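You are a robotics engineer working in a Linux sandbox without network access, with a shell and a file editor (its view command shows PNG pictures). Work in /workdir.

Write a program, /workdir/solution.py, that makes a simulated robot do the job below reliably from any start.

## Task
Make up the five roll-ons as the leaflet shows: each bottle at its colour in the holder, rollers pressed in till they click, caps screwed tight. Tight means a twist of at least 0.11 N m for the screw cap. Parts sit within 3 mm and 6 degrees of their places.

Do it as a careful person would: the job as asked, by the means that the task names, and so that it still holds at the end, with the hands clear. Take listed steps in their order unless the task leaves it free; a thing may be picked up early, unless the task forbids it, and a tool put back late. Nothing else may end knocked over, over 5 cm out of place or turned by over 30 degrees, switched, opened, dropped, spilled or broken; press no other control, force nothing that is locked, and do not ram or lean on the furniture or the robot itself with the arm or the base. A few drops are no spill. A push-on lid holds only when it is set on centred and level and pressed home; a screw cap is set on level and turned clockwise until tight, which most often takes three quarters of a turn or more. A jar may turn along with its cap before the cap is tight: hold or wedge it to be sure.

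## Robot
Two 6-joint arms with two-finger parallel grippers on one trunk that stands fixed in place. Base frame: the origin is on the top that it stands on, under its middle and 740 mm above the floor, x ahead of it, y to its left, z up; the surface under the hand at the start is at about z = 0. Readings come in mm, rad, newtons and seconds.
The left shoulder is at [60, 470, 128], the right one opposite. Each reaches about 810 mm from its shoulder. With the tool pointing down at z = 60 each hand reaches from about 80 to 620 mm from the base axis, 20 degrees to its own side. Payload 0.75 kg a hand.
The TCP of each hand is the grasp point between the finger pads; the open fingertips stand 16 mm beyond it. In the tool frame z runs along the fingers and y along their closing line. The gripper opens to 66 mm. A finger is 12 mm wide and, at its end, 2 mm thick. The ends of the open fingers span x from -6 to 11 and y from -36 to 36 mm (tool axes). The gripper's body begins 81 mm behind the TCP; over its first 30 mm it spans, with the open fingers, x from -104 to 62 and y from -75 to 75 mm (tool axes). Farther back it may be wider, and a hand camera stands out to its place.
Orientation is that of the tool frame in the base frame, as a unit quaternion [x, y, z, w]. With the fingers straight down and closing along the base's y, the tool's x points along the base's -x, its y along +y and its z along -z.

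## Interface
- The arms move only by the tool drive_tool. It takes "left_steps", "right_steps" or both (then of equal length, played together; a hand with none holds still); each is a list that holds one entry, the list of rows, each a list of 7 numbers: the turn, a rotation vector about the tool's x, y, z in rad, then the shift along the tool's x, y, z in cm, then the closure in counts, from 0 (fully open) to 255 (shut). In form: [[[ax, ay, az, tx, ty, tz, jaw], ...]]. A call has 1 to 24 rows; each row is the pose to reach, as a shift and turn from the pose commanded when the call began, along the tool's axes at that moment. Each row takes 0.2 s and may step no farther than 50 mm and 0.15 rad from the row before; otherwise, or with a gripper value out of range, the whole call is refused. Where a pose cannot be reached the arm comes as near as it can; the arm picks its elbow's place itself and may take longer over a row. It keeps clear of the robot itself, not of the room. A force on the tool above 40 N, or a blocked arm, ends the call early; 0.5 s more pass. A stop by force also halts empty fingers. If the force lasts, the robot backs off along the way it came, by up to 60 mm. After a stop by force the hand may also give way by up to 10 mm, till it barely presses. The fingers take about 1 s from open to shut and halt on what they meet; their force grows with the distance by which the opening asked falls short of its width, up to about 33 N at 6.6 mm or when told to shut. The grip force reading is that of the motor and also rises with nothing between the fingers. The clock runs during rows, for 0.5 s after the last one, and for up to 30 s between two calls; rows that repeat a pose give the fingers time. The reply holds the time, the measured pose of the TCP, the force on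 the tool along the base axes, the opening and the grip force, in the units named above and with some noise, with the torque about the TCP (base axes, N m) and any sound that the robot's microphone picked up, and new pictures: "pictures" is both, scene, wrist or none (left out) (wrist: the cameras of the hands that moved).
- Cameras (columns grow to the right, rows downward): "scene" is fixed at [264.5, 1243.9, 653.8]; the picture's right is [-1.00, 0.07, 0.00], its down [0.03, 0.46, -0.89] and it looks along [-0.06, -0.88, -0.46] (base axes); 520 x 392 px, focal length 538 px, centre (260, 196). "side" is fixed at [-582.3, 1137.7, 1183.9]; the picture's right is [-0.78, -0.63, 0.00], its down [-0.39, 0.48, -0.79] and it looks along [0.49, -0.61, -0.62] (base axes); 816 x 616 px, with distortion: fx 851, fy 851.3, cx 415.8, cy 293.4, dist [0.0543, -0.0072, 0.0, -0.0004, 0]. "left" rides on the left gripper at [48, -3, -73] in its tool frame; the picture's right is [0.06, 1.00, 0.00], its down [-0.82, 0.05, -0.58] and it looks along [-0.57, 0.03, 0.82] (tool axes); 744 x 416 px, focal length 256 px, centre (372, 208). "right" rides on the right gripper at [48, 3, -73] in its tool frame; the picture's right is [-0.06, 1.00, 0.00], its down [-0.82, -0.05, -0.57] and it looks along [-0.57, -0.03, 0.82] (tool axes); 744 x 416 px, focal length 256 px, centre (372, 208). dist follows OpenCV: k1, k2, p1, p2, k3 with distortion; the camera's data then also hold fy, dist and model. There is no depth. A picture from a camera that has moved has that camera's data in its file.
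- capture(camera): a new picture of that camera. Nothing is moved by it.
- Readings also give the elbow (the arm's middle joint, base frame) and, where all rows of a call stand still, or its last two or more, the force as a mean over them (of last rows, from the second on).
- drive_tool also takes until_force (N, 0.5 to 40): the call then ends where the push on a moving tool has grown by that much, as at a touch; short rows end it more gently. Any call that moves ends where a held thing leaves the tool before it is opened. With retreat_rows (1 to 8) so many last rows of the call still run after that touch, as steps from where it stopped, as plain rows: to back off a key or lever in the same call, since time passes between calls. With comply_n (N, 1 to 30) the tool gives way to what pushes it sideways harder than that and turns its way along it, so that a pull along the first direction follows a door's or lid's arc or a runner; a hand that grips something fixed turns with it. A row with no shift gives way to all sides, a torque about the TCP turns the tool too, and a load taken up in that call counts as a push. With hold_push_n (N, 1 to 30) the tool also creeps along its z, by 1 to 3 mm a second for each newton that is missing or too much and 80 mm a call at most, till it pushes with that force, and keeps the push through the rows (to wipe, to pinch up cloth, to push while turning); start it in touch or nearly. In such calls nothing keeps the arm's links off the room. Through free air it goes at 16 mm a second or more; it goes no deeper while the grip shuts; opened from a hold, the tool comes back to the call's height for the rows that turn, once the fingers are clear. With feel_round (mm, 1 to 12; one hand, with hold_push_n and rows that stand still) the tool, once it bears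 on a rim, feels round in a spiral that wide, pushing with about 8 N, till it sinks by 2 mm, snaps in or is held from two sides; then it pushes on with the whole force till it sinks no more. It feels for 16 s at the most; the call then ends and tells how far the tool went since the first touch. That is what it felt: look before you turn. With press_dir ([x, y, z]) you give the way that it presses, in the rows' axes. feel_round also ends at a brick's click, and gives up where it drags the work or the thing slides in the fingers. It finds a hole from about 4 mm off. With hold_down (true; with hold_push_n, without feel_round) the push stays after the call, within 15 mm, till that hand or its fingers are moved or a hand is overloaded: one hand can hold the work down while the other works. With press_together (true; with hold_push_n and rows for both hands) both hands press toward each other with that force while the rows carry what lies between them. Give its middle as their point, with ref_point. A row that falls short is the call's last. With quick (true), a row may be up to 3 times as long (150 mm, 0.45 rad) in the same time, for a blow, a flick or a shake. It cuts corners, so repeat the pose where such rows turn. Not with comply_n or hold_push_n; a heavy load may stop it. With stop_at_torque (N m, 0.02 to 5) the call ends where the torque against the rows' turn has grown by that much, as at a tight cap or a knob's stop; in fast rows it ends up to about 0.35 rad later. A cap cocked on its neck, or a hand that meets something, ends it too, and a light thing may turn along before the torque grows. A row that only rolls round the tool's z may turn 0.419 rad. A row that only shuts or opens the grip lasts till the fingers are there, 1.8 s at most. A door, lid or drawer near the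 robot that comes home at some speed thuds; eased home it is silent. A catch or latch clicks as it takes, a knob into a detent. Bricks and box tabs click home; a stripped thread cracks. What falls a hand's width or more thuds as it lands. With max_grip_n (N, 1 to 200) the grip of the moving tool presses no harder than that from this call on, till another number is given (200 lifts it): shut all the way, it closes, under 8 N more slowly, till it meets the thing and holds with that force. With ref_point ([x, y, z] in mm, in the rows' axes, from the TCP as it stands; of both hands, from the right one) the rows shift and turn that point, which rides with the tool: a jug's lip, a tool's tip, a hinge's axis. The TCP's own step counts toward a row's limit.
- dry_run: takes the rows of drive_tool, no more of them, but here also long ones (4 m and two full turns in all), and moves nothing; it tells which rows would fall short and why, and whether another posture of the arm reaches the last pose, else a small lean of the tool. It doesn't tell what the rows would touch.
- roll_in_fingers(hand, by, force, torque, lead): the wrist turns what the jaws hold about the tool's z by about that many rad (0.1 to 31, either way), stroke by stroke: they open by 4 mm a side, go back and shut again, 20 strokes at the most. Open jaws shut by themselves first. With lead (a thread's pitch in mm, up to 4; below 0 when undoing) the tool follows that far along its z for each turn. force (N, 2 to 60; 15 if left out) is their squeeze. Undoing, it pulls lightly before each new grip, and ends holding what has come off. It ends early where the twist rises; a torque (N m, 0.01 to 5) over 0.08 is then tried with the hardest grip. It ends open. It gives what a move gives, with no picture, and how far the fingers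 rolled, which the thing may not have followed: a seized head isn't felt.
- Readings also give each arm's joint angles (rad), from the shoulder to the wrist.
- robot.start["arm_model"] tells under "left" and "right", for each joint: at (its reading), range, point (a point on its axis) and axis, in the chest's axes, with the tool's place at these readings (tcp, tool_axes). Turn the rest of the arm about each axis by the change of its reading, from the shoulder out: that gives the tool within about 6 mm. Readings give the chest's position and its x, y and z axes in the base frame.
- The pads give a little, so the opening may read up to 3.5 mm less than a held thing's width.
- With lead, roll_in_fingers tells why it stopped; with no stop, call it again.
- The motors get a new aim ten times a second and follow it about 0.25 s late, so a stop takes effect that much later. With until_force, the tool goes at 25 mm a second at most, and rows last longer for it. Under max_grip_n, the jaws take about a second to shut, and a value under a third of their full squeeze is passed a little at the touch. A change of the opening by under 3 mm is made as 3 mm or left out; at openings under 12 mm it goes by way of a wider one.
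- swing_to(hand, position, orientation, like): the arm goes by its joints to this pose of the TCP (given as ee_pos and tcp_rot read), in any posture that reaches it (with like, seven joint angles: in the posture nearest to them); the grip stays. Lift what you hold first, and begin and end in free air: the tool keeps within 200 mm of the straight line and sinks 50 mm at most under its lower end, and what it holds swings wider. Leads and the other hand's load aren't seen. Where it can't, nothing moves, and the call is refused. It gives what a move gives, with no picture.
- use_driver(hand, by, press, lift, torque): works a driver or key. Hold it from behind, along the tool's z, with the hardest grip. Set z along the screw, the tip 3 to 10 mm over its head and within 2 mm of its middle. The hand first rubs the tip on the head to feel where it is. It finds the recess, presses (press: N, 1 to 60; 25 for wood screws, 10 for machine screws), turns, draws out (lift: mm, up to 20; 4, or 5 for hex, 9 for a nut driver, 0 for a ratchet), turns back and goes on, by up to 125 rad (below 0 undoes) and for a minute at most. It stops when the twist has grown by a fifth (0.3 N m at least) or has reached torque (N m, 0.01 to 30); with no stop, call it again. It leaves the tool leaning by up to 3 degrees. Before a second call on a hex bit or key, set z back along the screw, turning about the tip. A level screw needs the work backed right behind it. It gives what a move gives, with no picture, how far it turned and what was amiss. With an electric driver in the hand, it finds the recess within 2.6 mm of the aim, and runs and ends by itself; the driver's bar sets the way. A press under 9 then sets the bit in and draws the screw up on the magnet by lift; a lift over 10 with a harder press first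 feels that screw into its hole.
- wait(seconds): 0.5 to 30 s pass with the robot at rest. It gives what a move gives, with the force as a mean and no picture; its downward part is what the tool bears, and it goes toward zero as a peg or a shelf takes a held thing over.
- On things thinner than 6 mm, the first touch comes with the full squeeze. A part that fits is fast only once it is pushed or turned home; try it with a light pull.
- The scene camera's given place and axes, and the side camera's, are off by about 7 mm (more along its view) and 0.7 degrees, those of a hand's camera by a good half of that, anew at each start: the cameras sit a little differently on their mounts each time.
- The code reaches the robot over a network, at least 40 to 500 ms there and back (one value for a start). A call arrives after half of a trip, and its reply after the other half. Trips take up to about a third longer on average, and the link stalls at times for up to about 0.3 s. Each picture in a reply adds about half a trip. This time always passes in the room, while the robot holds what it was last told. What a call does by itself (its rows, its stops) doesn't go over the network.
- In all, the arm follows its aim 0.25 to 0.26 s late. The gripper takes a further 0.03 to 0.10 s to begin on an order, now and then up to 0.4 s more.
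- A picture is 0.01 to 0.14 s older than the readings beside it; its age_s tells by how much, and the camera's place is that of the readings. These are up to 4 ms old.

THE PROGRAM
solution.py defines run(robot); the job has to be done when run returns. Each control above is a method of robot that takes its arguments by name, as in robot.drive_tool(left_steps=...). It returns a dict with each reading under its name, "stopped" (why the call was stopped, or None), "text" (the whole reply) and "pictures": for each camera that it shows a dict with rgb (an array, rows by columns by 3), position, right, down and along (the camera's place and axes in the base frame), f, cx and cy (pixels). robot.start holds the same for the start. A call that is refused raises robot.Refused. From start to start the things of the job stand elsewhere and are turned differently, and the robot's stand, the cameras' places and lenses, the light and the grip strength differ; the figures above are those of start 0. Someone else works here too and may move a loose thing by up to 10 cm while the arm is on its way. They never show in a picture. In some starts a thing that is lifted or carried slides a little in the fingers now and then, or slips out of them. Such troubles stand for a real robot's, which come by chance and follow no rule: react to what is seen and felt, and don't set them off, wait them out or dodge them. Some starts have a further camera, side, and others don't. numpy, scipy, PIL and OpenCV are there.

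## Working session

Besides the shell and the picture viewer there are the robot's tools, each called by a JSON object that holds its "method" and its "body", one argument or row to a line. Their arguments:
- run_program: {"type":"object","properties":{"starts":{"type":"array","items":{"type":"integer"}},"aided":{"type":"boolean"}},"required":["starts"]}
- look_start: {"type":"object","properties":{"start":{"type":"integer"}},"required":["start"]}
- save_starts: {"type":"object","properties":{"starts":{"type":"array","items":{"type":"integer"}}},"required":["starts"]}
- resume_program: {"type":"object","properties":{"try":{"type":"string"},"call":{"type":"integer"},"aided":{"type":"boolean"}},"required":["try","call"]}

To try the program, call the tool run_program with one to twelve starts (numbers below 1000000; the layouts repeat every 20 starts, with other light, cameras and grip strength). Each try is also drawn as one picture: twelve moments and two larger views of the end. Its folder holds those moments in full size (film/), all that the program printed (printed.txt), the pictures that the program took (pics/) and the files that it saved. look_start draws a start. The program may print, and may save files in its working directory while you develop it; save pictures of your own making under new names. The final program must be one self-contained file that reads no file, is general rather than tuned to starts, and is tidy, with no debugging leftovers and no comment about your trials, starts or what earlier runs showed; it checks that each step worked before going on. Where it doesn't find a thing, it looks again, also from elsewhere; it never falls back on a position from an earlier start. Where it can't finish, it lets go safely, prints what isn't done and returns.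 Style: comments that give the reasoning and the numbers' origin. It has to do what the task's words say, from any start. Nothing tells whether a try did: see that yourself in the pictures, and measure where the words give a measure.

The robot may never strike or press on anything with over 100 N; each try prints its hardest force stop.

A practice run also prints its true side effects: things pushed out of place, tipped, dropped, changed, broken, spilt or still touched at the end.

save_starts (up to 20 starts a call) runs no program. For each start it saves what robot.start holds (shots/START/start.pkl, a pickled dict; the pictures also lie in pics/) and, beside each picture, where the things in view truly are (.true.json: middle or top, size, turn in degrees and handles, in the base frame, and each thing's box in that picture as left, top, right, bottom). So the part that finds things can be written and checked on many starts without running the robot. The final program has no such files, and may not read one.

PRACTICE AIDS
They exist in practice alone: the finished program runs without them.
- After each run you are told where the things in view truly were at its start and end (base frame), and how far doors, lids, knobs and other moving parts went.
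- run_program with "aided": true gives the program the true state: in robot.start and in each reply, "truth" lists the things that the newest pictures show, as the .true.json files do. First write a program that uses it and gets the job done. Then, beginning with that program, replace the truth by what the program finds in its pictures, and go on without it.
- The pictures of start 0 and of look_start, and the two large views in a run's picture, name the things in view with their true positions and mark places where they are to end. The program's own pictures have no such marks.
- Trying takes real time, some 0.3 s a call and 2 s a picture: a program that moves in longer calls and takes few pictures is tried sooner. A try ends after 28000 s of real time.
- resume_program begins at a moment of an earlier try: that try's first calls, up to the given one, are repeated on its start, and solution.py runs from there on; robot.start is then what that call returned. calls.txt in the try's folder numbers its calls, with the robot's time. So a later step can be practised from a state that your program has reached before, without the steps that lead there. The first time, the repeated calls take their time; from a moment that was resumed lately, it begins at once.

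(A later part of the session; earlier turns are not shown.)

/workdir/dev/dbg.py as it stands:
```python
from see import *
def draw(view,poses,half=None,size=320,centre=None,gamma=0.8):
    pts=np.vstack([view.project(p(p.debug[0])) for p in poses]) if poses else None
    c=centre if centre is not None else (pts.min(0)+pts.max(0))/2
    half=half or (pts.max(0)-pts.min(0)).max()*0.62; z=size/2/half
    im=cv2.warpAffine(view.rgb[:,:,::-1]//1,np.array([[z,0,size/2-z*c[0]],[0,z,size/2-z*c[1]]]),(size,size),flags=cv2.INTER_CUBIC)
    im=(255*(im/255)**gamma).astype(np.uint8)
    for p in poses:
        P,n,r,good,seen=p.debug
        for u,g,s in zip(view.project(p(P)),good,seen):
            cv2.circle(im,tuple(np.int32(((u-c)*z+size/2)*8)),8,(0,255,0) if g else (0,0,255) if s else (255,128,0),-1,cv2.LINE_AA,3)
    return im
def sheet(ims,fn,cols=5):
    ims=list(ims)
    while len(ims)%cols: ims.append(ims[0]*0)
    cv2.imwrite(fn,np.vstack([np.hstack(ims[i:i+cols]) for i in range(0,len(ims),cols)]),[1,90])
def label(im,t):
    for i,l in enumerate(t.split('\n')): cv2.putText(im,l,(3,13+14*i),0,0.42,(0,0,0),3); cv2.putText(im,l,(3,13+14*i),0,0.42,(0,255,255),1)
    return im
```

{"method": "run_program", "body": {
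  "starts": [11,0],
  "aided": true
}}

```text
start 11: the program ran to its end; ended at 54 s after 32 calls; force stops 0; side effects: none; picture: runs/006_start11/film.png
truly, at the start (base frame, mm): capping holder middle [255.0, 68.0, 16.0], turned 142.0 degrees; red scent bottle middle [345.0, 389.0, 40.0], turned -77.0 degrees; yellow scent bottle middle [330.0, 451.0, 40.0], turned -77.0 degrees; green scent bottle middle [290.0, 343.0, 40.0], turned -77.0 degrees; blue scent bottle middle [360.0, 326.0, 40.0], turned -77.0 degrees; purple scent bottle middle [275.0, 405.0, 40.0], turned -77.0 degrees; ball roller middle [330.0, -173.0, 24.0], turned -85.0 degrees; screw cap middle [392.0, -168.0, 21.0], turned -85.0 degrees; ball roller middle [335.0, -221.0, 24.0], turned -85.0 degrees; screw cap middle [396.0, -215.0, 21.0], turned -85.0 degrees; ball roller middle [339.0, -269.0, 24.0], turned -85.0 degrees; screw cap middle [401.0, -263.0, 21.0], turned -85.0 degrees; ball roller middle [344.0, -317.0, 24.0], turned -85.0 degrees; screw cap middle [405.0, -311.0, 21.0], turned -85.0 degrees; ball roller middle [348.0, -365.0, 24.0], turned -85.0 degrees; screw cap middle [410.0, -359.0, 21.0], turned -85.0 degrees
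truly, at the end (base frame, mm): capping holder middle [255.0, 68.0, 16.0], turned 142.0 degrees; red scent bottle middle [345.0, 389.0, 40.0], turned -77.0 degrees; yellow scent bottle middle [330.0, 451.0, 40.0], turned -77.0 degrees; green scent bottle middle [290.0, 343.0, 40.0], turned -77.0 degrees; blue scent bottle middle [360.0, 326.0, 40.0], turned -77.0 degrees; purple scent bottle middle [275.0, 405.0, 40.0], turned -77.0 degrees; ball roller middle [330.0, -173.0, 24.0], turned -85.0 degrees; screw cap middle [392.0, -168.0, 21.0], turned -85.0 degrees; ball roller middle [335.0, -221.0, 24.0], turned -85.0 degrees; screw cap middle [396.0, -215.0, 21.0], turned -85.0 degrees; ball roller middle [339.0, -269.0, 24.0], turned -85.0 degrees; screw cap middle [401.0, -263.0, 21.0], turned -85.0 degrees; ball roller middle [344.0, -317.0, 24.0], turned -85.0 degrees; screw cap middle [405.0, -311.0, 21.0], turned -85.0 degrees; ball roller middle [348.0, -365.0, 24.0], turned -85.0 degrees; screw cap middle [410.0, -359.0, 21.0], turned -85.0 degrees
left [1.5 0.9 0.6 1.4 0.9] [ -0.4  -1.1   3.  -25.1   9.1  -6.7] [ 0.  -1.7  2.  -1.5  1.5  1.5] [-0.5  3.3] 0.7429037837144108
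right [1.6 1.9 1.  1.6 1.6] [ -0.1  -5.2  -3.5  44.4  60.5 -45.4] [ 5.8 -1.8 -2.5  0.7  2.4  3.7] [-17.4   3.1] 1.207986464445554
0 [ -2.    2.5 -36.6] 0.7 0.98 90
1 [ -2.4   2.6 -36.3] -0.0 0.85 68
2 [ -1.8   1.9 -36.4] -0.3 0.78 77
3 [ -1.7   2.8 -36.3] 2.3 0.8 73
4 [ -2.1   2.1 -36.2] 1.0 0.83 82
[([392.0, -305.0], 0.88), ([382.0, -210.0], 0.88), ([387.0, -257.0], 0.85), ([329.0, -358.0], 0.63), ([310.0, -167.0], 0.6), ([324.0, -312.0], 0.45), ([317.0, -213.0], 0.44), ([322.0, -259.0], 0.44)]
[([321.0, -216.0], 0.67), ([317.0, -167.0], 0.66), ([336.0, -363.0], 0.53), ([326.0, -264.0], 0.48), ([334.0, -311.0], 0.47), ([308.0, -371.0], 0.41), ([496.0, -195.0], 0.38), ([322.0, -368.0], 0.38)]

start 0: the program crashed; ended at 41 s after 22 calls; force stops 0; side effects: none; picture: runs/006_start0/film.png
truly, at the start (base frame, mm): capping holder middle [218.0, 138.0, 16.0], turned -29.0 degrees; red scent bottle middle [330.0, 418.0, 40.0], turned -74.0 degrees; yellow scent bottle middle [312.0, 480.0, 40.0], turned -74.0 degrees; green scent bottle middle [278.0, 370.0, 40.0], turned -74.0 degrees; blue scent bottle middle [348.0, 357.0, 40.0], turned -74.0 degrees; purple scent bottle middle [260.0, 431.0, 40.0], turned -74.0 degrees; ball roller middle [256.0, -82.0, 24.0], turned -96.0 degrees; screw cap middle [318.0, -89.0, 21.0], turned -96.0 degrees; ball roller middle [251.0, -130.0, 24.0], turned -96.0 degrees; screw cap middle [313.0, -136.0, 21.0], turned -96.0 degrees; ball roller middle [246.0, -178.0, 24.0], turned -96.0 degrees; screw cap middle [308.0, -184.0, 21.0], turned -96.0 degrees; ball roller middle [242.0, -226.0, 24.0], turned -96.0 degrees; screw cap middle [303.0, -232.0, 21.0], turned -96.0 degrees; ball roller middle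 [237.0, -273.0, 24.0], turned -96.0 degrees; screw cap middle [298.0, -280.0, 21.0], turned -96.0 degrees
truly, at the end (base frame, mm): capping holder middle [218.0, 138.0, 16.0], turned -29.0 degrees; red scent bottle middle [330.0, 418.0, 40.0], turned -74.0 degrees; yellow scent bottle middle [312.0, 480.0, 40.0], turned -74.0 degrees; green scent bottle middle [278.0, 370.0, 40.0], turned -74.0 degrees; blue scent bottle middle [348.0, 357.0, 40.0], turned -74.0 degrees; purple scent bottle middle [260.0, 431.0, 40.0], turned -74.0 degrees; ball roller middle [256.0, -82.0, 24.0], turned -96.0 degrees; screw cap middle [318.0, -89.0, 21.0], turned -96.0 degrees; ball roller middle [251.0, -130.0, 24.0], turned -96.0 degrees; screw cap middle [313.0, -136.0, 21.0], turned -96.0 degrees; ball roller middle [246.0, -178.0, 24.0], turned -96.0 degrees; screw cap middle [308.0, -184.0, 21.0], turned -96.0 degrees; ball roller middle [242.0, -226.0, 24.0], turned -96.0 degrees; screw cap middle [303.0, -232.0, 21.0], turned -96.0 degrees; ball roller middle [237.0, -273.0, 24.0], turned -96.0 degrees; screw cap middle [298.0, -280.0, 21.0], turned -96.0 degrees
left [1.3 1.2 0.6 0.5 1. ] [ 0.   0.7 -8.3 49.3 25.5  8. ] [ 4.   2.1 -5.3 -1.6 -0.1 -4.7] [-9.1 -4.5] -0.5722872334737445
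Traceback (most recent call last):
  File "solution.py", line 11, in run
    res=h.survey(); print(h.side,res,h.error[:6]*1000,h.mount.minus(Pose(*MOUNT[h.side]))*[1,1,1,1e3,1e3,1e3],h.holder.p[:2]-H['centre'][:2],np.degrees(h.holder.yaw)-H['yaw'])
  File "/workdir/dev/job.py", line 138, in survey
    raise Trouble('holder not found')
job.Trouble: holder not found
```

```bash
cd /workdir; ls; ls dev runs; wc -l dev/*.py; cat solution.py
```

```text
dev
m_left.jpg
m_right.jpg
m_scene.jpg
m_side.jpg
mont.py
ov.py
pics
reach.py
runs
shots
solution.py
start0
v1.jpg
v1.png
v2.jpg
dev:
D.pkl
D2.pkl
__pycache__
a1.py
a2.py
a3.py
a4.py
a5.py
a6.py
a7.py
a8.py
a9.py
b1.py
cal.pkl
core.py
dbg.py
fing.py
job.py
kin.py
plot.py
rec.py
see.py
vis0.py

runs:
002_start0
003_start13
003_start3
003_start6
004_start7
005_start11
005_start14
005_start8
006_start0
006_start11
   17 dev/a1.py
   33 dev/a2.py
   20 dev/a3.py
   48 dev/a4.py
   19 dev/a5.py
   11 dev/a6.py
   28 dev/a7.py
   55 dev/a8.py
   22 dev/a9.py
   47 dev/b1.py
  157 dev/core.py
   19 dev/dbg.py
   19 dev/fing.py
  163 dev/job.py
   32 dev/kin.py
   13 dev/plot.py
   34 dev/rec.py
  214 dev/see.py
   96 dev/vis0.py
 1047 total
import numpy as np, sys
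sys.path.insert(0,'/workdir/dev')
from rec import Rec
from job import *
from dbg import *
np.set_printoptions(precision=1,suppress=True,linewidth=200)
def run(robot):
    robot=Rec(robot); T=robot.start['truth']; H=[t for t in T if 'holder' in t['name']][0]
    L,R=Hand(robot,'left'),Hand(robot,'right'); R.park()
    for h in (L,R):
        res=h.survey(); print(h.side,res,h.error[:6]*1000,h.mount.minus(Pose(*MOUNT[h.side]))*[1,1,1,1e3,1e3,1e3],h.holder.p[:2]-H['centre'][:2],np.degrees(h.holder.yaw)-H['yaw'])
        h.park()
    L.move([290,380,200],upright(0)); v=L.look(); ims=[]
    for k in range(5):
        b=spot_bottle(v,k,4); t=[t for t in T if COLOURS[k] in t['name']][0]
        if b: print(k,b.p-t['centre'],np.degrees(wrap(b.yaw-np.radians(t['yaw']),np.pi/2)).round(1),round(b.support,2),b.count); ims.append(draw(v,[b]))
    R.move([290,-240,200],upright(0)); v=R.look()
    print([(p.round().tolist(),round(float(s),2)) for p,s in spot_rings(v,14,38)]); print([(p.round().tolist(),round(float(s),2)) for p,s in spot_rings(v,6.3,32)])
    sheet(ims,'b.jpg')
```

```bash
cd /workdir; cat dev/core.py; cat dev/rec.py dev/dbg.py
```

```text
import cv2
import numpy as np
from scipy.spatial.transform import Rotation

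UP = np.array([0.0, 0.0, 1.0])
DOWN = np.diag([-1.0, 1.0, -1.0])

def rot(v):
    return cv2.Rodrigues(np.asarray(v, float))[0]

def rotvec(R):
    return Rotation.from_matrix(R).as_rotvec()

def unit(v):
    return v / np.linalg.norm(v, axis=-1, keepdims=True)

def upright(yaw, lean=0.0):
    return rot(UP * yaw) @ rot([0, lean, 0]) @ DOWN

def wrap(a, period=2 * np.pi):
    return (a + period / 2) % period - period / 2

def nearest_rotation(M):
    u, _, vt = np.linalg.svd(M)
    return u @ vt

MOUNT = {'left': (np.array([47.6, -3.0, -72.9]), rot([-0.4900, -0.4619, 1.4592])),
         'right': (np.array([47.8, 3.0, -73.2]), rot([-0.4690, -0.4978, 1.5740]))}
JOINTS = [0, 1, 3, 4, 5, 6]
SLACK = np.array([5, 8, 6, 2, 2, 3]) * 1e-3

class Arm:
    def __init__(self, robot, side):
        self.robot, self.side = robot, side
        model = robot.start['arm_model'][side]
        chest = np.array(robot.start['chest position'])
        chest = np.round(chest)
        self.at = np.array(model['at'])[JOINTS]
        self.points = np.array(model['point'])[JOINTS] + chest
        self.axes = unit(np.array(model['axis'])[JOINTS])
        self.limits = np.array(model['range'])[JOINTS]
        self.tool = np.array(model['tcp']) + chest, nearest_rotation(np.array(model['tool_axes']).T)
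        self.shoulder = self.points[1]
        self.error = np.zeros(12)
        self.jaw = 0
        self.aim = self.at.copy()
        self.read(robot.start)

    def chain(self, q):
        R, t, points, axes = np.eye(3), np.zeros(3), [], []
        for point, axis, turn in zip(self.points, self.axes, q - self.at):
            points.append(R @ point + t)
            axes.append(R @ axis)
            step = rot(axis * turn)
            t = t + R @ (point - step @ point)
            R = R @ step
        p = R @ self.tool[0] + t
        axes = np.array(axes)
        return p, R @ self.tool[1], np.vstack([np.cross(axes, p - np.array(points)).T, axes.T])

    def fk(self, q):
        return self.chain(q)[:2]

    def ik(self, p, R, q):
        q = np.array(q, float)
        for _ in range(40):
            p1, R1, J = self.chain(q)
            miss = np.r_[p - p1, rotvec(R @ R1.T)]
            if np.abs(miss[:3]).max() < 0.01 and np.abs(miss[3:]).max() < 1e-5:
                return q
            step = np.linalg.lstsq(J, miss, rcond=None)[0]
            q += step * min(1.0, 0.3 / np.abs(step).max())
        return None

    def read(self, reply):
        self.reply = reply
        q = np.array(reply[self.side + '_joint angles'])[JOINTS]
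        exact = self.ik(np.array(reply[self.side + '_ee_pos']),
                        Rotation.from_quat(reply[self.side + '_tcp_rot']).as_matrix(), q)
        self.q = q if exact is None else exact
        self.aim = self.q + np.clip(self.aim - self.q, -SLACK, SLACK)
        self.gap = reply[self.side + '_finger_gap']
        self.force = np.array(reply[self.side + '_wrist_force'])
        return reply

    def pose(self):
        return self.fk(self.q + self.error[:6])

    def solve(self, p, R):
        """Motor angles for a true pose, or None."""
        out = np.array(p[:2]) - self.shoulder[:2]
        seed = np.array([np.arctan2(out[1], out[0]) * self.axes[0, 2], 0.3, 1.2, 0, 1.6, 0])
        seed[5] = rotvec(self.fk(seed)[1].T @ R)[2] * np.sign(self.axes[5] @ self.tool[1][:, 2])
        q = self.ik(np.asarray(p, float), R, seed)
        if q is None:
            return None
        q = wrap(q - self.error[:6])
        margin = np.array([0.1, 0.05, 0.1, 0.1, 0.04, 0.05])
        ok = np.all(q > self.limits[:, 0] + margin) and np.all(q < self.limits[:, 1] - margin)
        return q if ok else None

    def rows(self, aims):
        p0, R0 = self.fk(self.aim)
        rows = []
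        for aim in aims:
            p, R = self.fk(aim)
            rows.append([*map(float, rotvec(R0.T @ R)), *map(float, R0.T @ (p - p0) / 10), self.jaw])
        return rows

    def play(self, aims, **options):
        reply = self.robot.drive_tool(**{self.side + '_steps': [self.rows(aims)]}, **options)
        self.aim = aims[-1]
        return self.read(reply)

    def line(self, goal, step):
        (p0, R0), (p1, R1) = self.fk(self.q), self.fk(goal)
        spin = goal[5] - self.q[5]
        count = int(np.ceil(max(np.linalg.norm(p1 - p0) / step, 1e-6,
                                np.abs(goal - self.q)[[0, 3, 5]].sum() / 0.12 + np.linalg.norm(R1[:, 2] - R0[:, 2]) / 0.12)))
        path = []
        for t in np.arange(1, count + 1) / count:
            q = self.q + t * (goal - self.q)
            exact = self.ik(p0 + t * (p1 - p0), self.fk(q)[1], q)
            path.append(q if exact is None else exact)
        return path

    def go(self, goal, step=30.0, **options):
        """Straight to these motor angles, each joint led by its friction band."""
        path = self.line(goal, step)
        before, lead, aims = self.q, self.aim - self.q, []
        for q in path:
            moving = np.abs(q - before) > 0.0008 / len(path)
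            lead = np.where(moving, np.sign(q - before) * SLACK, lead)
            aims.append(q + lead)
            before = q
        while len(aims) > 20:
            self.play(aims[:20], **{k: v for k, v in options.items() if k != 'pictures'})
            aims = aims[20:]
            if self.reply['stopped']:
                return self.reply
        return self.play(aims, **options)

    def move(self, p, R, step=30.0, within=None, **options):
        goal = self.solve(p, R)
        if goal is None:
            raise ValueError('out of reach %s' % (p,))
        self.go(goal, step, **options)
        for _ in range(6 if within else 0):
            miss = self.pose()[0] - p
            if np.linalg.norm(miss * [1, 1, 0.5]) < within or self.reply['stopped']:
                break
            self.go(goal, step, **options)
        return self.reply

    def grip(self, gap, **options):
        self.jaw = int(round(255 * (1 - gap / 66.0)))
        return self.play([self.aim] * 2, **options)
"""dev: records every call and reply"""
import pickle,cv2,numpy as np,copy,time
def pack(r):
    r=dict(r)
    if 'pictures' in r:
        r['pictures']={c:{**p,'rgb':cv2.imencode('.png',p['rgb'])[1]} for c,p in r['pictures'].items()}
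    return r
def unpack(p):
    p=dict(p)
    if p['rgb'].ndim<3: p['rgb']=cv2.imdecode(p['rgb'],1)
    return p
class Rec:
    def __init__(s,robot):
        s._r=robot; s.start=robot.start; s.Refused=robot.Refused; s.f=open('log.pkl','wb'); s.n=0
        pickle.dump(('start',{},pack(robot.start)),s.f)
    def note(s,*a): pickle.dump(('note',a,None),s.f); s.f.flush()
    def __getattr__(s,name):
        fn=getattr(s._r,name)
        def call(**k):
            try: r=fn(**k)
            except s.Refused as e:
                pickle.dump(('refused',dict(k,name=name),str(e)),s.f); s.f.flush(); raise
            s.n+=1
            pickle.dump((name,k,pack(r)),s.f); s.f.flush()
            return r
        return call
def load(run):
    import glob
    if not run.endswith('.pkl'): run=glob.glob(f'/workdir/runs/{run}*')[0]+'/log.pkl'
    L=[]
    with open(run,'rb') as f:
        while True:
            try: L.append(pickle.load(f))
            except (EOFError,pickle.UnpicklingError): return L
from see import *
def draw(view,poses,half=None,size=320,centre=None,gamma=0.8):
    pts=np.vstack([view.project(p(p.debug[0])) for p in poses]) if poses else None
    c=centre if centre is not None else (pts.min(0)+pts.max(0))/2
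    half=half or (pts.max(0)-pts.min(0)).max()*0.62; z=size/2/half
    im=cv2.warpAffine(view.rgb[:,:,::-1]//1,np.array([[z,0,size/2-z*c[0]],[0,z,size/2-z*c[1]]]),(size,size),flags=cv2.INTER_CUBIC)
    im=(255*(im/255)**gamma).astype(np.uint8)
    for p in poses:
        P,n,r,good,seen=p.debug
        for u,g,s in zip(view.project(p(P)),good,seen):
            cv2.circle(im,tuple(np.int32(((u-c)*z+size/2)*8)),8,(0,255,0) if g else (0,0,255) if s else (255,128,0),-1,cv2.LINE_AA,3)
    return im
def sheet(ims,fn,cols=5):
    ims=list(ims)
    while len(ims)%cols: ims.append(ims[0]*0)
    cv2.imwrite(fn,np.vstack([np.hstack(ims[i:i+cols]) for i in range(0,len(ims),cols)]),[1,90])
def label(im,t):
    for i,l in enumerate(t.split('\n')): cv2.putText(im,l,(3,13+14*i),0,0.42,(0,0,0),3); cv2.putText(im,l,(3,13+14*i),0,0.42,(0,255,255),1)
    return im
```

```bash
cd /workdir; cat dev/see.py
```

```text
from core import *

COLOURS = ['red', 'yellow', 'green', 'blue', 'purple']
PITCH, POCKET_Y, POCKET, HOLDER_TOP, FLOOR = 58.0, 5.85, 34.7, 32.0, 4.0
PATCH_Y = -24.6

class Pose:
    def __init__(self, p, R=np.eye(3)):
        self.p, self.R = np.array(p, float), R
    def __call__(self, points):
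        return np.asarray(points) @ self.R.T + self.p
    def __mul__(self, other):
        return Pose(self(other.p), self.R @ other.R)
    def inverse(self):
        return Pose(-self.p @ self.R, self.R.T)
    def nudged(self, d):
        return Pose(self.p + d[:3], rot(d[3:]) @ self.R)
    def minus(self, other):
        return np.r_[self.p - other.p, rotvec(self.R @ other.R.T)]
    @property
    def yaw(self):
        return np.arctan2(self.R[1, 0], self.R[0, 0])

def colour_of(rgb):
    h, s, v = np.moveaxis(cv2.cvtColor(np.float32(rgb) / 255, cv2.COLOR_RGB2HSV), -1, 0)
    bands = [(s > 0.55) & ((h < 16) | (h > 345)), (s > 0.62) & (h > 28) & (h < 60),
             (s > 0.35) & (h > 80) & (h < 150), (s > 0.35) & (h > 190) & (h < 240),
             (s > 0.25) & (h > 255) & (h < 325)]
    return np.select([band & (v > 0.08) for band in bands], range(5), -1)

class View:
    def __init__(self, picture, camera):
        self.rgb = picture['rgb']
        self.image = cv2.GaussianBlur(np.float32(picture['rgb']), (0, 0), 0.7)
        self.f, self.centre = picture['f'], np.array([picture['cx'], picture['cy']]) - 0.5
        self.camera = camera
        self.free = np.ones(self.image.shape[:2], np.uint8)
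        self.free[:3] = self.free[-3:] = self.free[:, :3] = self.free[:, -3:] = 0

    def project(self, points):
        c = (points - self.camera.p) @ self.camera.R
        return c[..., :2] / np.maximum(c[..., 2:], 5.0) * self.f + self.centre

    def on_plane(self, uv, z):
        rays = np.c_[(np.atleast_2d(uv) - self.centre) / self.f, np.ones(len(np.atleast_2d(uv)))] @ self.camera.R.T
        return self.camera.p + rays * (z - self.camera.p[2]) / np.minimum(rays[:, 2:], -0.05)

    def sample(self, uv, image=None):
        uv = np.float32(uv)
        return cv2.remap(self.image if image is None else image, uv[..., 0], uv[..., 1], cv2.INTER_LINEAR)

    def sees(self, uv):
        return self.sample(uv.reshape(-1, 1, 2), self.free).reshape(uv.shape[:-1]) > 0

    def hide(self, points):
        hull = np.int32(cv2.convexHull(np.float32(self.project(points))))
        cv2.fillPoly(self.free, [hull], 0)
        cv2.polylines(self.free, [hull], True, 0, 5)

def ring(radius, z, count=40):
    a = np.arange(count) * 2 * np.pi / count
    return np.c_[radius * np.cos(a), radius * np.sin(a), np.full(count, z)]

def square(half, corner, z):
    round_part = ring(corner, z, 20) @ rot(UP * np.pi / 20).T
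    return round_part + np.sign(round_part) * [half - corner, half - corner, 0]

def normals(view, pose, points, along):
    t = unit(view.project(pose(points + 0.01 * along)) - view.project(pose(points)) + 1e-9)
    return np.c_[-t[:, 1], t[:, 0]]

def silhouette(view, pose, parts, spacing=3.0):
    hulls = [np.float32(view.project(pose(part))) for part in parts]
    order = [cv2.convexHull(uv, returnPoints=False)[:, 0] for uv in hulls]
    found = []
    for k, part in enumerate(parts):
        loop = np.r_[order[k], order[k][0]]
        side = np.diff(hulls[k][loop], axis=0)
        run = np.r_[0, np.cumsum(np.linalg.norm(side, axis=1))]
        at = np.linspace(0, run[-1], int(np.clip(run[-1] / spacing, 24, 150)), endpoint=False)
        i = np.searchsorted(run, at, 'right') - 1
        share = ((at - run[i]) / (run[i + 1] - run[i]))[:, None]
        points = part[loop[i]] * (1 - share) + part[loop[i + 1]] * share
        keep = np.ones(len(points), bool)
        for other in range(len(parts)):
            if other != k:
                keep &= [cv2.pointPolygonTest(hulls[other][order[other]], (float(u), float(v)), True) < -1
                         for u, v in view.project(pose(points))]
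        found.append((points[keep], unit(side[i][keep]) [:, ::-1] * [1, -1]))
    return np.vstack([f[0] for f in found]), np.vstack([f[1] for f in found])

def circle(view, pose, radius, z):
    points = ring(radius, z)
    return points, normals(view, pose, points, np.cross(UP, points))

def find_edges(view, uv, normal, width, gate):
    steps = np.arange(-width - 3, width + 3.01, 0.5)
    line = uv[:, None] + steps[None, :, None] * normal[:, None]
    side = normal[:, None, ::-1] * [1, -1]
    profile = (view.sample(line) + view.sample(line + side) + view.sample(line - side)) / 3
    strength = np.linalg.norm(profile[:, 7:-5] - profile[:, 5:-7], axis=2)
    peak = np.zeros_like(strength, bool)
    peak[:, 1:-1] = (strength[:, 1:-1] >= strength[:, :-2]) & (strength[:, 1:-1] > strength[:, 2:])
    ok = peak & gate(profile[:, :-12], profile[:, 12:]) & view.sees(line[:, 6:-6]) & (strength > 3)
    steps = steps[6:-6]
    best = np.argmax(ok * np.sqrt(strength) / (1 + (steps / (1.5 * width)) ** 2), axis=1)
    row, i = np.arange(len(uv)), np.clip(best, 1, len(steps) - 2)
    a, b, c = strength[row, i - 1], strength[row, i], strength[row, i + 1]
    return steps[i] + 0.25 * (a - c) / np.minimum(a - 2 * b + c, -1e-6), ok[row, best], b

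def fit(view, edges, prior, sigma, widths=(5, 3, 2, 2), start=None):
    """edges(view, pose) -> list of (points, normals, gate, bias)"""
    pose, weight = start or prior, np.diag(1 / np.square(sigma))
    for width in widths:
        points, normal, target, found, seen, strong = [], [], [], [], [], []
        for pts, nrm, gate, bias in edges(view, pose):
            if not len(pts):
                continue
            uv = view.project(pose(pts))
            shift, ok, strength = find_edges(view, uv + bias * nrm, nrm, width, gate)
            points.append(pts); normal.append(nrm); found.append(ok); seen.append(view.sees(uv)); strong.append(strength)
            target.append(np.sum(uv * nrm, axis=1) + shift)
        if not points:
            pose.support, pose.count = 0.0, 0
            return pose
        points, normal, target, found, seen, strong = map(np.concatenate, (points, normal, target, found, seen, strong))
        for _ in range(3):
            def miss(p):
                return np.sum(view.project(p(points)) * normal, axis=1) - target
            r = miss(pose)
            J = np.array([(miss(pose.nudged(d * 1e-4)) - r) / 1e-4 for d in np.eye(6)]).T
            w = found * strong / (strong + 6) / (1 + (r / (0.3 * width)) ** 2) ** 1.5
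            info = J.T @ (J * w[:, None])
            pose = pose.nudged(-np.linalg.solve(info + weight, J.T @ (w * r) + weight @ pose.minus(prior)))
    good = found & seen & (np.abs(miss(pose)) < 1.0)
    pose.info, pose.count, pose.support = info, int(good.sum()), good.sum() / max(seen.sum(), 1)
    pose.debug = points, normal, -miss(pose), good, seen
    return pose

def anything(inside, outside):
    return np.ones(inside.shape[:-1], bool)

def rectangle(view, pose, x, y, z, w, h, counts):
    points, along = [], []
    for nx, ny in ((1, 0), (-1, 0), (0, 1), (0, -1)):
        length, count = (h, counts[0]) if nx else (w, counts[1])
        for t in np.linspace(-1, 1, count) * (length / 2 - 2):
            points.append([x + nx * w / 2 - ny * t, y + ny * h / 2 + nx * t, z])
            along.append([-ny, nx, 0])
    points = np.array(points)
    return points, normals(view, pose, points, np.array(along))

def patch_edges(view, pose):
    return [(*rectangle(view, pose, (k - 2) * PITCH, PATCH_Y, HOLDER_TOP + 0.45, 32, 15, (6, 12)),
             lambda i, o, k=k: (colour_of(i) == k) & (colour_of(o) < 0) & (o.max(-1) > 40), 0.0) for k in range(5)]

def holder_edges(view, pose):
    def plain(i, o):
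        return (colour_of(i) < 0) & (colour_of(o) < 0) & (np.minimum(i.max(-1), o.max(-1)) > 38)
    return (patch_edges(view, pose) + [(*rectangle(view, pose, 0, 0, HOLDER_TOP, 296, 76, (16, 50)), plain, 0.0)]
            + [(*rectangle(view, pose, (k - 2) * PITCH, POCKET_Y, HOLDER_TOP, POCKET, POCKET, (8, 8)), plain, -0.55)
               for k in range(5)])

FINGER = np.array([[[8.66, 3.11, 13.6], [14.67, 15.75, -16.0]],
                   [[5.5, 0.0, 16.3], [0.0, 0.08, 15.6]],
                   [[-2.78, 0.37, 12.6], [-18.57, 4.68, -31.6]]])

def finger_edges(gap):
    def edges(view, pose):
        found = []
        for sign in (1, -1):
            for (a, b), count, turn in zip(FINGER, (16, 6, 16), (-1, 1, 1)):
                points = (np.linspace(a, b, count) + [0, gap / 2, 0]) * [1, sign, 1]
                along = (b - a) * [1, sign, 1] * sign * turn
                found.append((points, normals(view, pose, points, along),
                              lambda i, o: (i.mean(-1) < 0.5 * o.mean(-1)) & (i.mean(-1) < 65) & (o.mean(-1) > 45), 0.0))
        return found
    return edges

def finger_bodies(gap):
    tip = np.array([[8.2, 0, 16.5], [8.2, 2.2, 16.5], [-1.6, 0, 16], [17.5, 21.5, -29], [-25, 6.5, -50], [-25, 40, -50], [17.5, 8, -29]])
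    root = np.array([[17.5, 8, -29], [22, 30, -36], [20, 80, -30], [-25, 6.5, -50], [-25, 80, -50], [25, 10, -60], [25, 80, -60], [0, 8, -75]])
    return [(part + [0, gap / 2, 0]) * [1, sign, 1] for part in (tip, root) for sign in (1, -1)]

def blobs(mask, least=40):
    mask = cv2.morphologyEx(np.uint8(mask), cv2.MORPH_OPEN, np.ones((3, 3)))
    return [c[:, 0].astype(float) for c in cv2.findContours(mask, cv2.RETR_EXTERNAL, cv2.CHAIN_APPROX_NONE)[0]
            if cv2.contourArea(c) >= least]

def spot_holder(view):
    colours, marks = colour_of(view.image), []
    for k in range(5):
        for contour in blobs(colours == k):
            flat = np.float32(view.on_plane(contour, HOLDER_TOP)[:, :2])
            middle, (a, b), angle = cv2.minAreaRect(flat)
            if a < b:
                a, b, angle = b, a, angle + 90
            if 24 < a < 42 and 10 < b < 21 and cv2.contourArea(flat) > 0.75 * a * b:
                marks.append((k, np.array(middle), np.radians(angle)))
    best = []
    for k, middle, angle in marks:
        for k2, middle2, _ in marks:
            if k2 > k:
                step = (middle2 - middle) / (k2 - k)
                if 48 < np.linalg.norm(step) < 70 and abs(np.sin(angle - np.arctan2(step[1], step[0]))) < 0.3:
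                    best = max(best, [m for m in marks if np.linalg.norm(middle + (m[0] - k) * step - m[1]) < 9], key=len)
    if len(best) < 2:
        return None
    step, middle = np.polyfit([m[0] - 2 for m in best], [m[1] for m in best], 1)
    R = rot(UP * np.arctan2(step[1], step[0]))
    middle = view.camera.p + (np.r_[middle, HOLDER_TOP] - view.camera.p) * PITCH / np.linalg.norm(step)
    pose = Pose(middle - R @ [0, PATCH_Y, HOLDER_TOP], R)
    pose.marks = len(best)
    return pose
```

```bash
cd /workdir; cat dev/job.py
```

```text
from see import *

class Trouble(Exception):
    pass

class Kind:
    def __init__(self, name, width, height, parts, hold):
        self.name, self.width, self.height, self.parts, self.hold = name, width, height, parts, hold

BOTTLE = Kind('bottle', 32.0, 72.0, [np.vstack([square(16, 5, 1), square(16, 5, 56), ring(10.5, 58)]),
                                     np.vstack([ring(10.4, 58), ring(10.4, 72)])], 56.0)
ROLLER = Kind('roller', 19.0, 27.0, [np.vstack([ring(9.5, 9.2), ring(9.5, 19.5)] + [ring(6 * np.cos(a), 21 + 6 * np.sin(a)) for a in (0.4, 0.8, 1.2)])], 26.0)
CAP = Kind('cap', 29.0, 34.5, [np.vstack([ring(14.5, 0), ring(14.3, 33), ring(13.3, 34.5)])], 28.0)

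def part_edges(kind, colour=None):
    def edges(view, pose):
        outline = silhouette(view, pose, kind.parts)
        if kind is BOTTLE:
            return [(*outline, lambda i, o: (colour_of(i) == colour) & (colour_of(o) != colour), 0.0),
                    (*circle(view, pose, 8.0, 72.0), anything, 0.0)]
        return [(*outline, anything, 0.0)]
    return edges

def spot_bottle(view, colour, foot):
    found = []
    for contour in blobs((colour_of(view.image) == colour) & (view.free > 0), 150):
        moments = cv2.moments(cv2.convexHull(np.float32(contour)))
        p = view.on_plane(np.array([moments['m10'], moments['m01']]) / moments['m00'], foot + 42)[0]
        size = moments['m00'] * (((p - view.camera.p) @ view.camera.R[:, 2]) / view.f) ** 2
        if not 500 < size < 5000:
            continue
        for yaw in np.arange(4) * np.pi / 8:
            guess = Pose([p[0], p[1], foot], rot(UP * yaw))
            found.append(fit(view, part_edges(BOTTLE, colour), guess, [8, 8, 1, 0.003, 0.003, 0.3], (12, 8, 5, 3, 2)))
    return max(found, key=lambda pose: pose.support * min(pose.count, 60), default=None)

def spot_rings(view, radius, z, count=8):
    """Middles of circles of this radius at height z."""
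    scale = max(0.5, (view.camera.p[2] - z) / 300)
    grid = np.arange(-260, 261) * scale
    middle = view.on_plane(view.centre - [0, 90], z)[0]
    xs, ys = np.meshgrid(middle[0] + grid, middle[1] + grid)
    uv = view.project(np.dstack([xs, ys, np.full(xs.shape, z)]))
    flat, free = view.sample(uv), cv2.erode(view.sample(uv, view.free), np.ones((3, 3)))
    gx, gy = cv2.Sobel(flat, -1, 1, 0) / 8, cv2.Sobel(flat, -1, 0, 1) / 8
    norm = free / (np.sum(gx * gx + gy * gy, axis=2) + 9.0)
    reach = int(radius / scale) + 3
    kx, ky = np.meshgrid(*[np.arange(-reach, reach + 1)] * 2)
    band = np.exp(-0.5 * ((np.hypot(kx, ky) - radius / scale) / 0.9) ** 2)
    band, angle = band / band.sum(), np.arctan2(ky, kx)
    score = (cv2.filter2D(np.sum(gx * gx - gy * gy, axis=2) * norm, -1, band * np.cos(2 * angle))
             + cv2.filter2D(np.sum(2 * gx * gy, axis=2) * norm, -1, band * np.sin(2 * angle)))
    peaks = np.argwhere((score == cv2.dilate(score, np.ones((2 * reach + 1,) * 2))) & (score > 0.2))
    peaks = sorted(peaks, key=lambda ij: -score[tuple(ij)])[:count]
    return [(np.array([xs[i, j], ys[i, j]]), score[i, j]) for i, j in peaks]

class Hand(Arm):
    def __init__(self, robot, side):
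        super().__init__(robot, side)
        self.sign = 1 if side == 'left' else -1
        self.mount = Pose(*MOUNT[side])
        self.holder = None

    def tool_pose(self):
        return Pose(*self.pose())

    def look(self):
        picture = self.robot.capture(camera=self.side)['pictures'][self.side]
        told = Pose(picture['position'], nearest_rotation(np.array([picture['right'], picture['down'], picture['along']]).T))
        told = told * Pose(*MOUNT[self.side]).inverse()
        q = self.ik(told.p, told.R, self.q)
        view = View(picture, None)
        view.q = self.q if q is None else q
        view.tool = Pose(*self.fk(view.q + self.error[:6]))
        view.camera = view.tool * self.mount
        view.open = view.free.copy()
        for body in finger_bodies(self.gap):
            view.hide(view.tool(body))
        return view

    def find_mount(self, view):
        own = View({'rgb': view.rgb, 'f': view.f, 'cx': view.centre[0] + 0.5, 'cy': view.centre[1] + 0.5}, Pose(*MOUNT[self.side]))
        hand = fit(own, finger_edges(self.gap), Pose([0, 0, 0]), [5, 5, 5, 0.006, 0.006, 0.006], (30, 20, 10, 5, 3, 2))
        if hand.support > 0.5:
            self.mount = hand.inverse() * own.camera
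        return hand

    def see_holder(self, view, guess=None, tilt=0.003, height=1.0):
        if guess is None:
            guess = spot_holder(view)
            if guess is None:
                return None
        level = Pose([*guess.p[:2], 0], rot(UP * guess.yaw))
        sigma = [20, 20, height, tilt, tilt, 0.1]
        pose = fit(view, patch_edges, level, sigma, (10, 6, 3), guess)
        if pose.count < 30:
            return None
        pose = fit(view, holder_edges, level, sigma, (2.5, 2, 2), pose)
        return pose

    def calibrate(self, sights):
        """sights: (motor angles, holder pose in the tool's frame, information)"""
        x = np.r_[self.error[:6], self.holder.p[:2], self.holder.yaw]
        sigma = np.r_[0.02, 0.015, 0.02, 0.05, 0.05, 0.05, 1e3, 1e3, 1e3]
        def misses(x):
            holder, out = Pose([x[6], x[7], 0], rot(UP * x[8])), []
            for q, seen, weight in sights:
                out.append(weight @ (Pose(*self.fk(q + x[:6])) * seen).minus(holder))
            return np.r_[np.concatenate(out), x / sigma]
        for _ in range(4):
            r = misses(x)
            J = np.array([(misses(x + d * 1e-5) - r) / 1e-5 for d in np.eye(9)]).T
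            x -= np.linalg.lstsq(J, r, rcond=None)[0]
        self.error[:6], self.holder = x[:6], Pose([x[6], x[7], 0], rot(UP * x[8]))
        return np.linalg.norm(misses(x)[:-9].reshape(-1, 6), axis=1)

    def sight(self, view):
        pose = self.see_holder(view, tilt=0.1, height=20)
        if pose is None or pose.count < 120:
            return None
        spread = np.linalg.inv(pose.info + 1e-6 * np.eye(6)) + np.diag(np.square([0.7, 0.7, 0.5, 0.004, 0.004, 0.004]))
        if self.holder is None:
            self.holder = pose
        return view.q, view.tool.inverse() * pose, np.linalg.cholesky(np.linalg.inv(spread)).T

    def survey(self):
        s, sights = self.sign, []
        for x, y, z in ((260, 150, 220), (260, 40, 190), (260, 280, 220), (200, 100, 200)):
            self.move([x, s * y, z], upright(s * np.pi / 2, 0.5))
            view = self.look()
            if not sights:
                self.find_mount(view)
                view.camera = view.tool * self.mount
            sights += filter(None, [self.sight(view)])
            if sights:
                break
        else:
            raise Trouble('holder not found')
        self.calibrate(sights)
        patches = self.holder([[(k - 2) * PITCH, PATCH_Y + dy, HOLDER_TOP] for k in range(5) for dy in (0, 45)])
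        for yaw in s * np.array([0.9, -0.2, -1.3, -2.4]):
            best = None
            for along in (-60, 0, 60):
                for back in (0, 50, 100, 150):
                    for lean in (0, 0.3):
                        p = self.holder([along, 0, 140])
                        p[:2] += back * unit(self.shoulder[:2] - p[:2])
                        R = upright(yaw, lean)
                        if np.hypot(*p[:2]) < 170 or self.solve(p, R) is None:
                            continue
                        trial = View({'rgb': view.rgb, 'f': view.f, 'cx': 372, 'cy': 208}, Pose(p, R) * self.mount)
                        trial.free = view.free
                        score = trial.sees(trial.project(patches)).sum() - 0.01 * back - 0.005 * abs(along)
                        if best is None or score > best[0]:
                            best = score, p, R
            if best and best[0] > 4:
                self.move(*best[1:])
                sights += filter(None, [self.sight(self.look())])
                res = self.calibrate(sights)
        return res

    def park(self):
        self.move([250, self.sign * 330, 200], upright(0))
```

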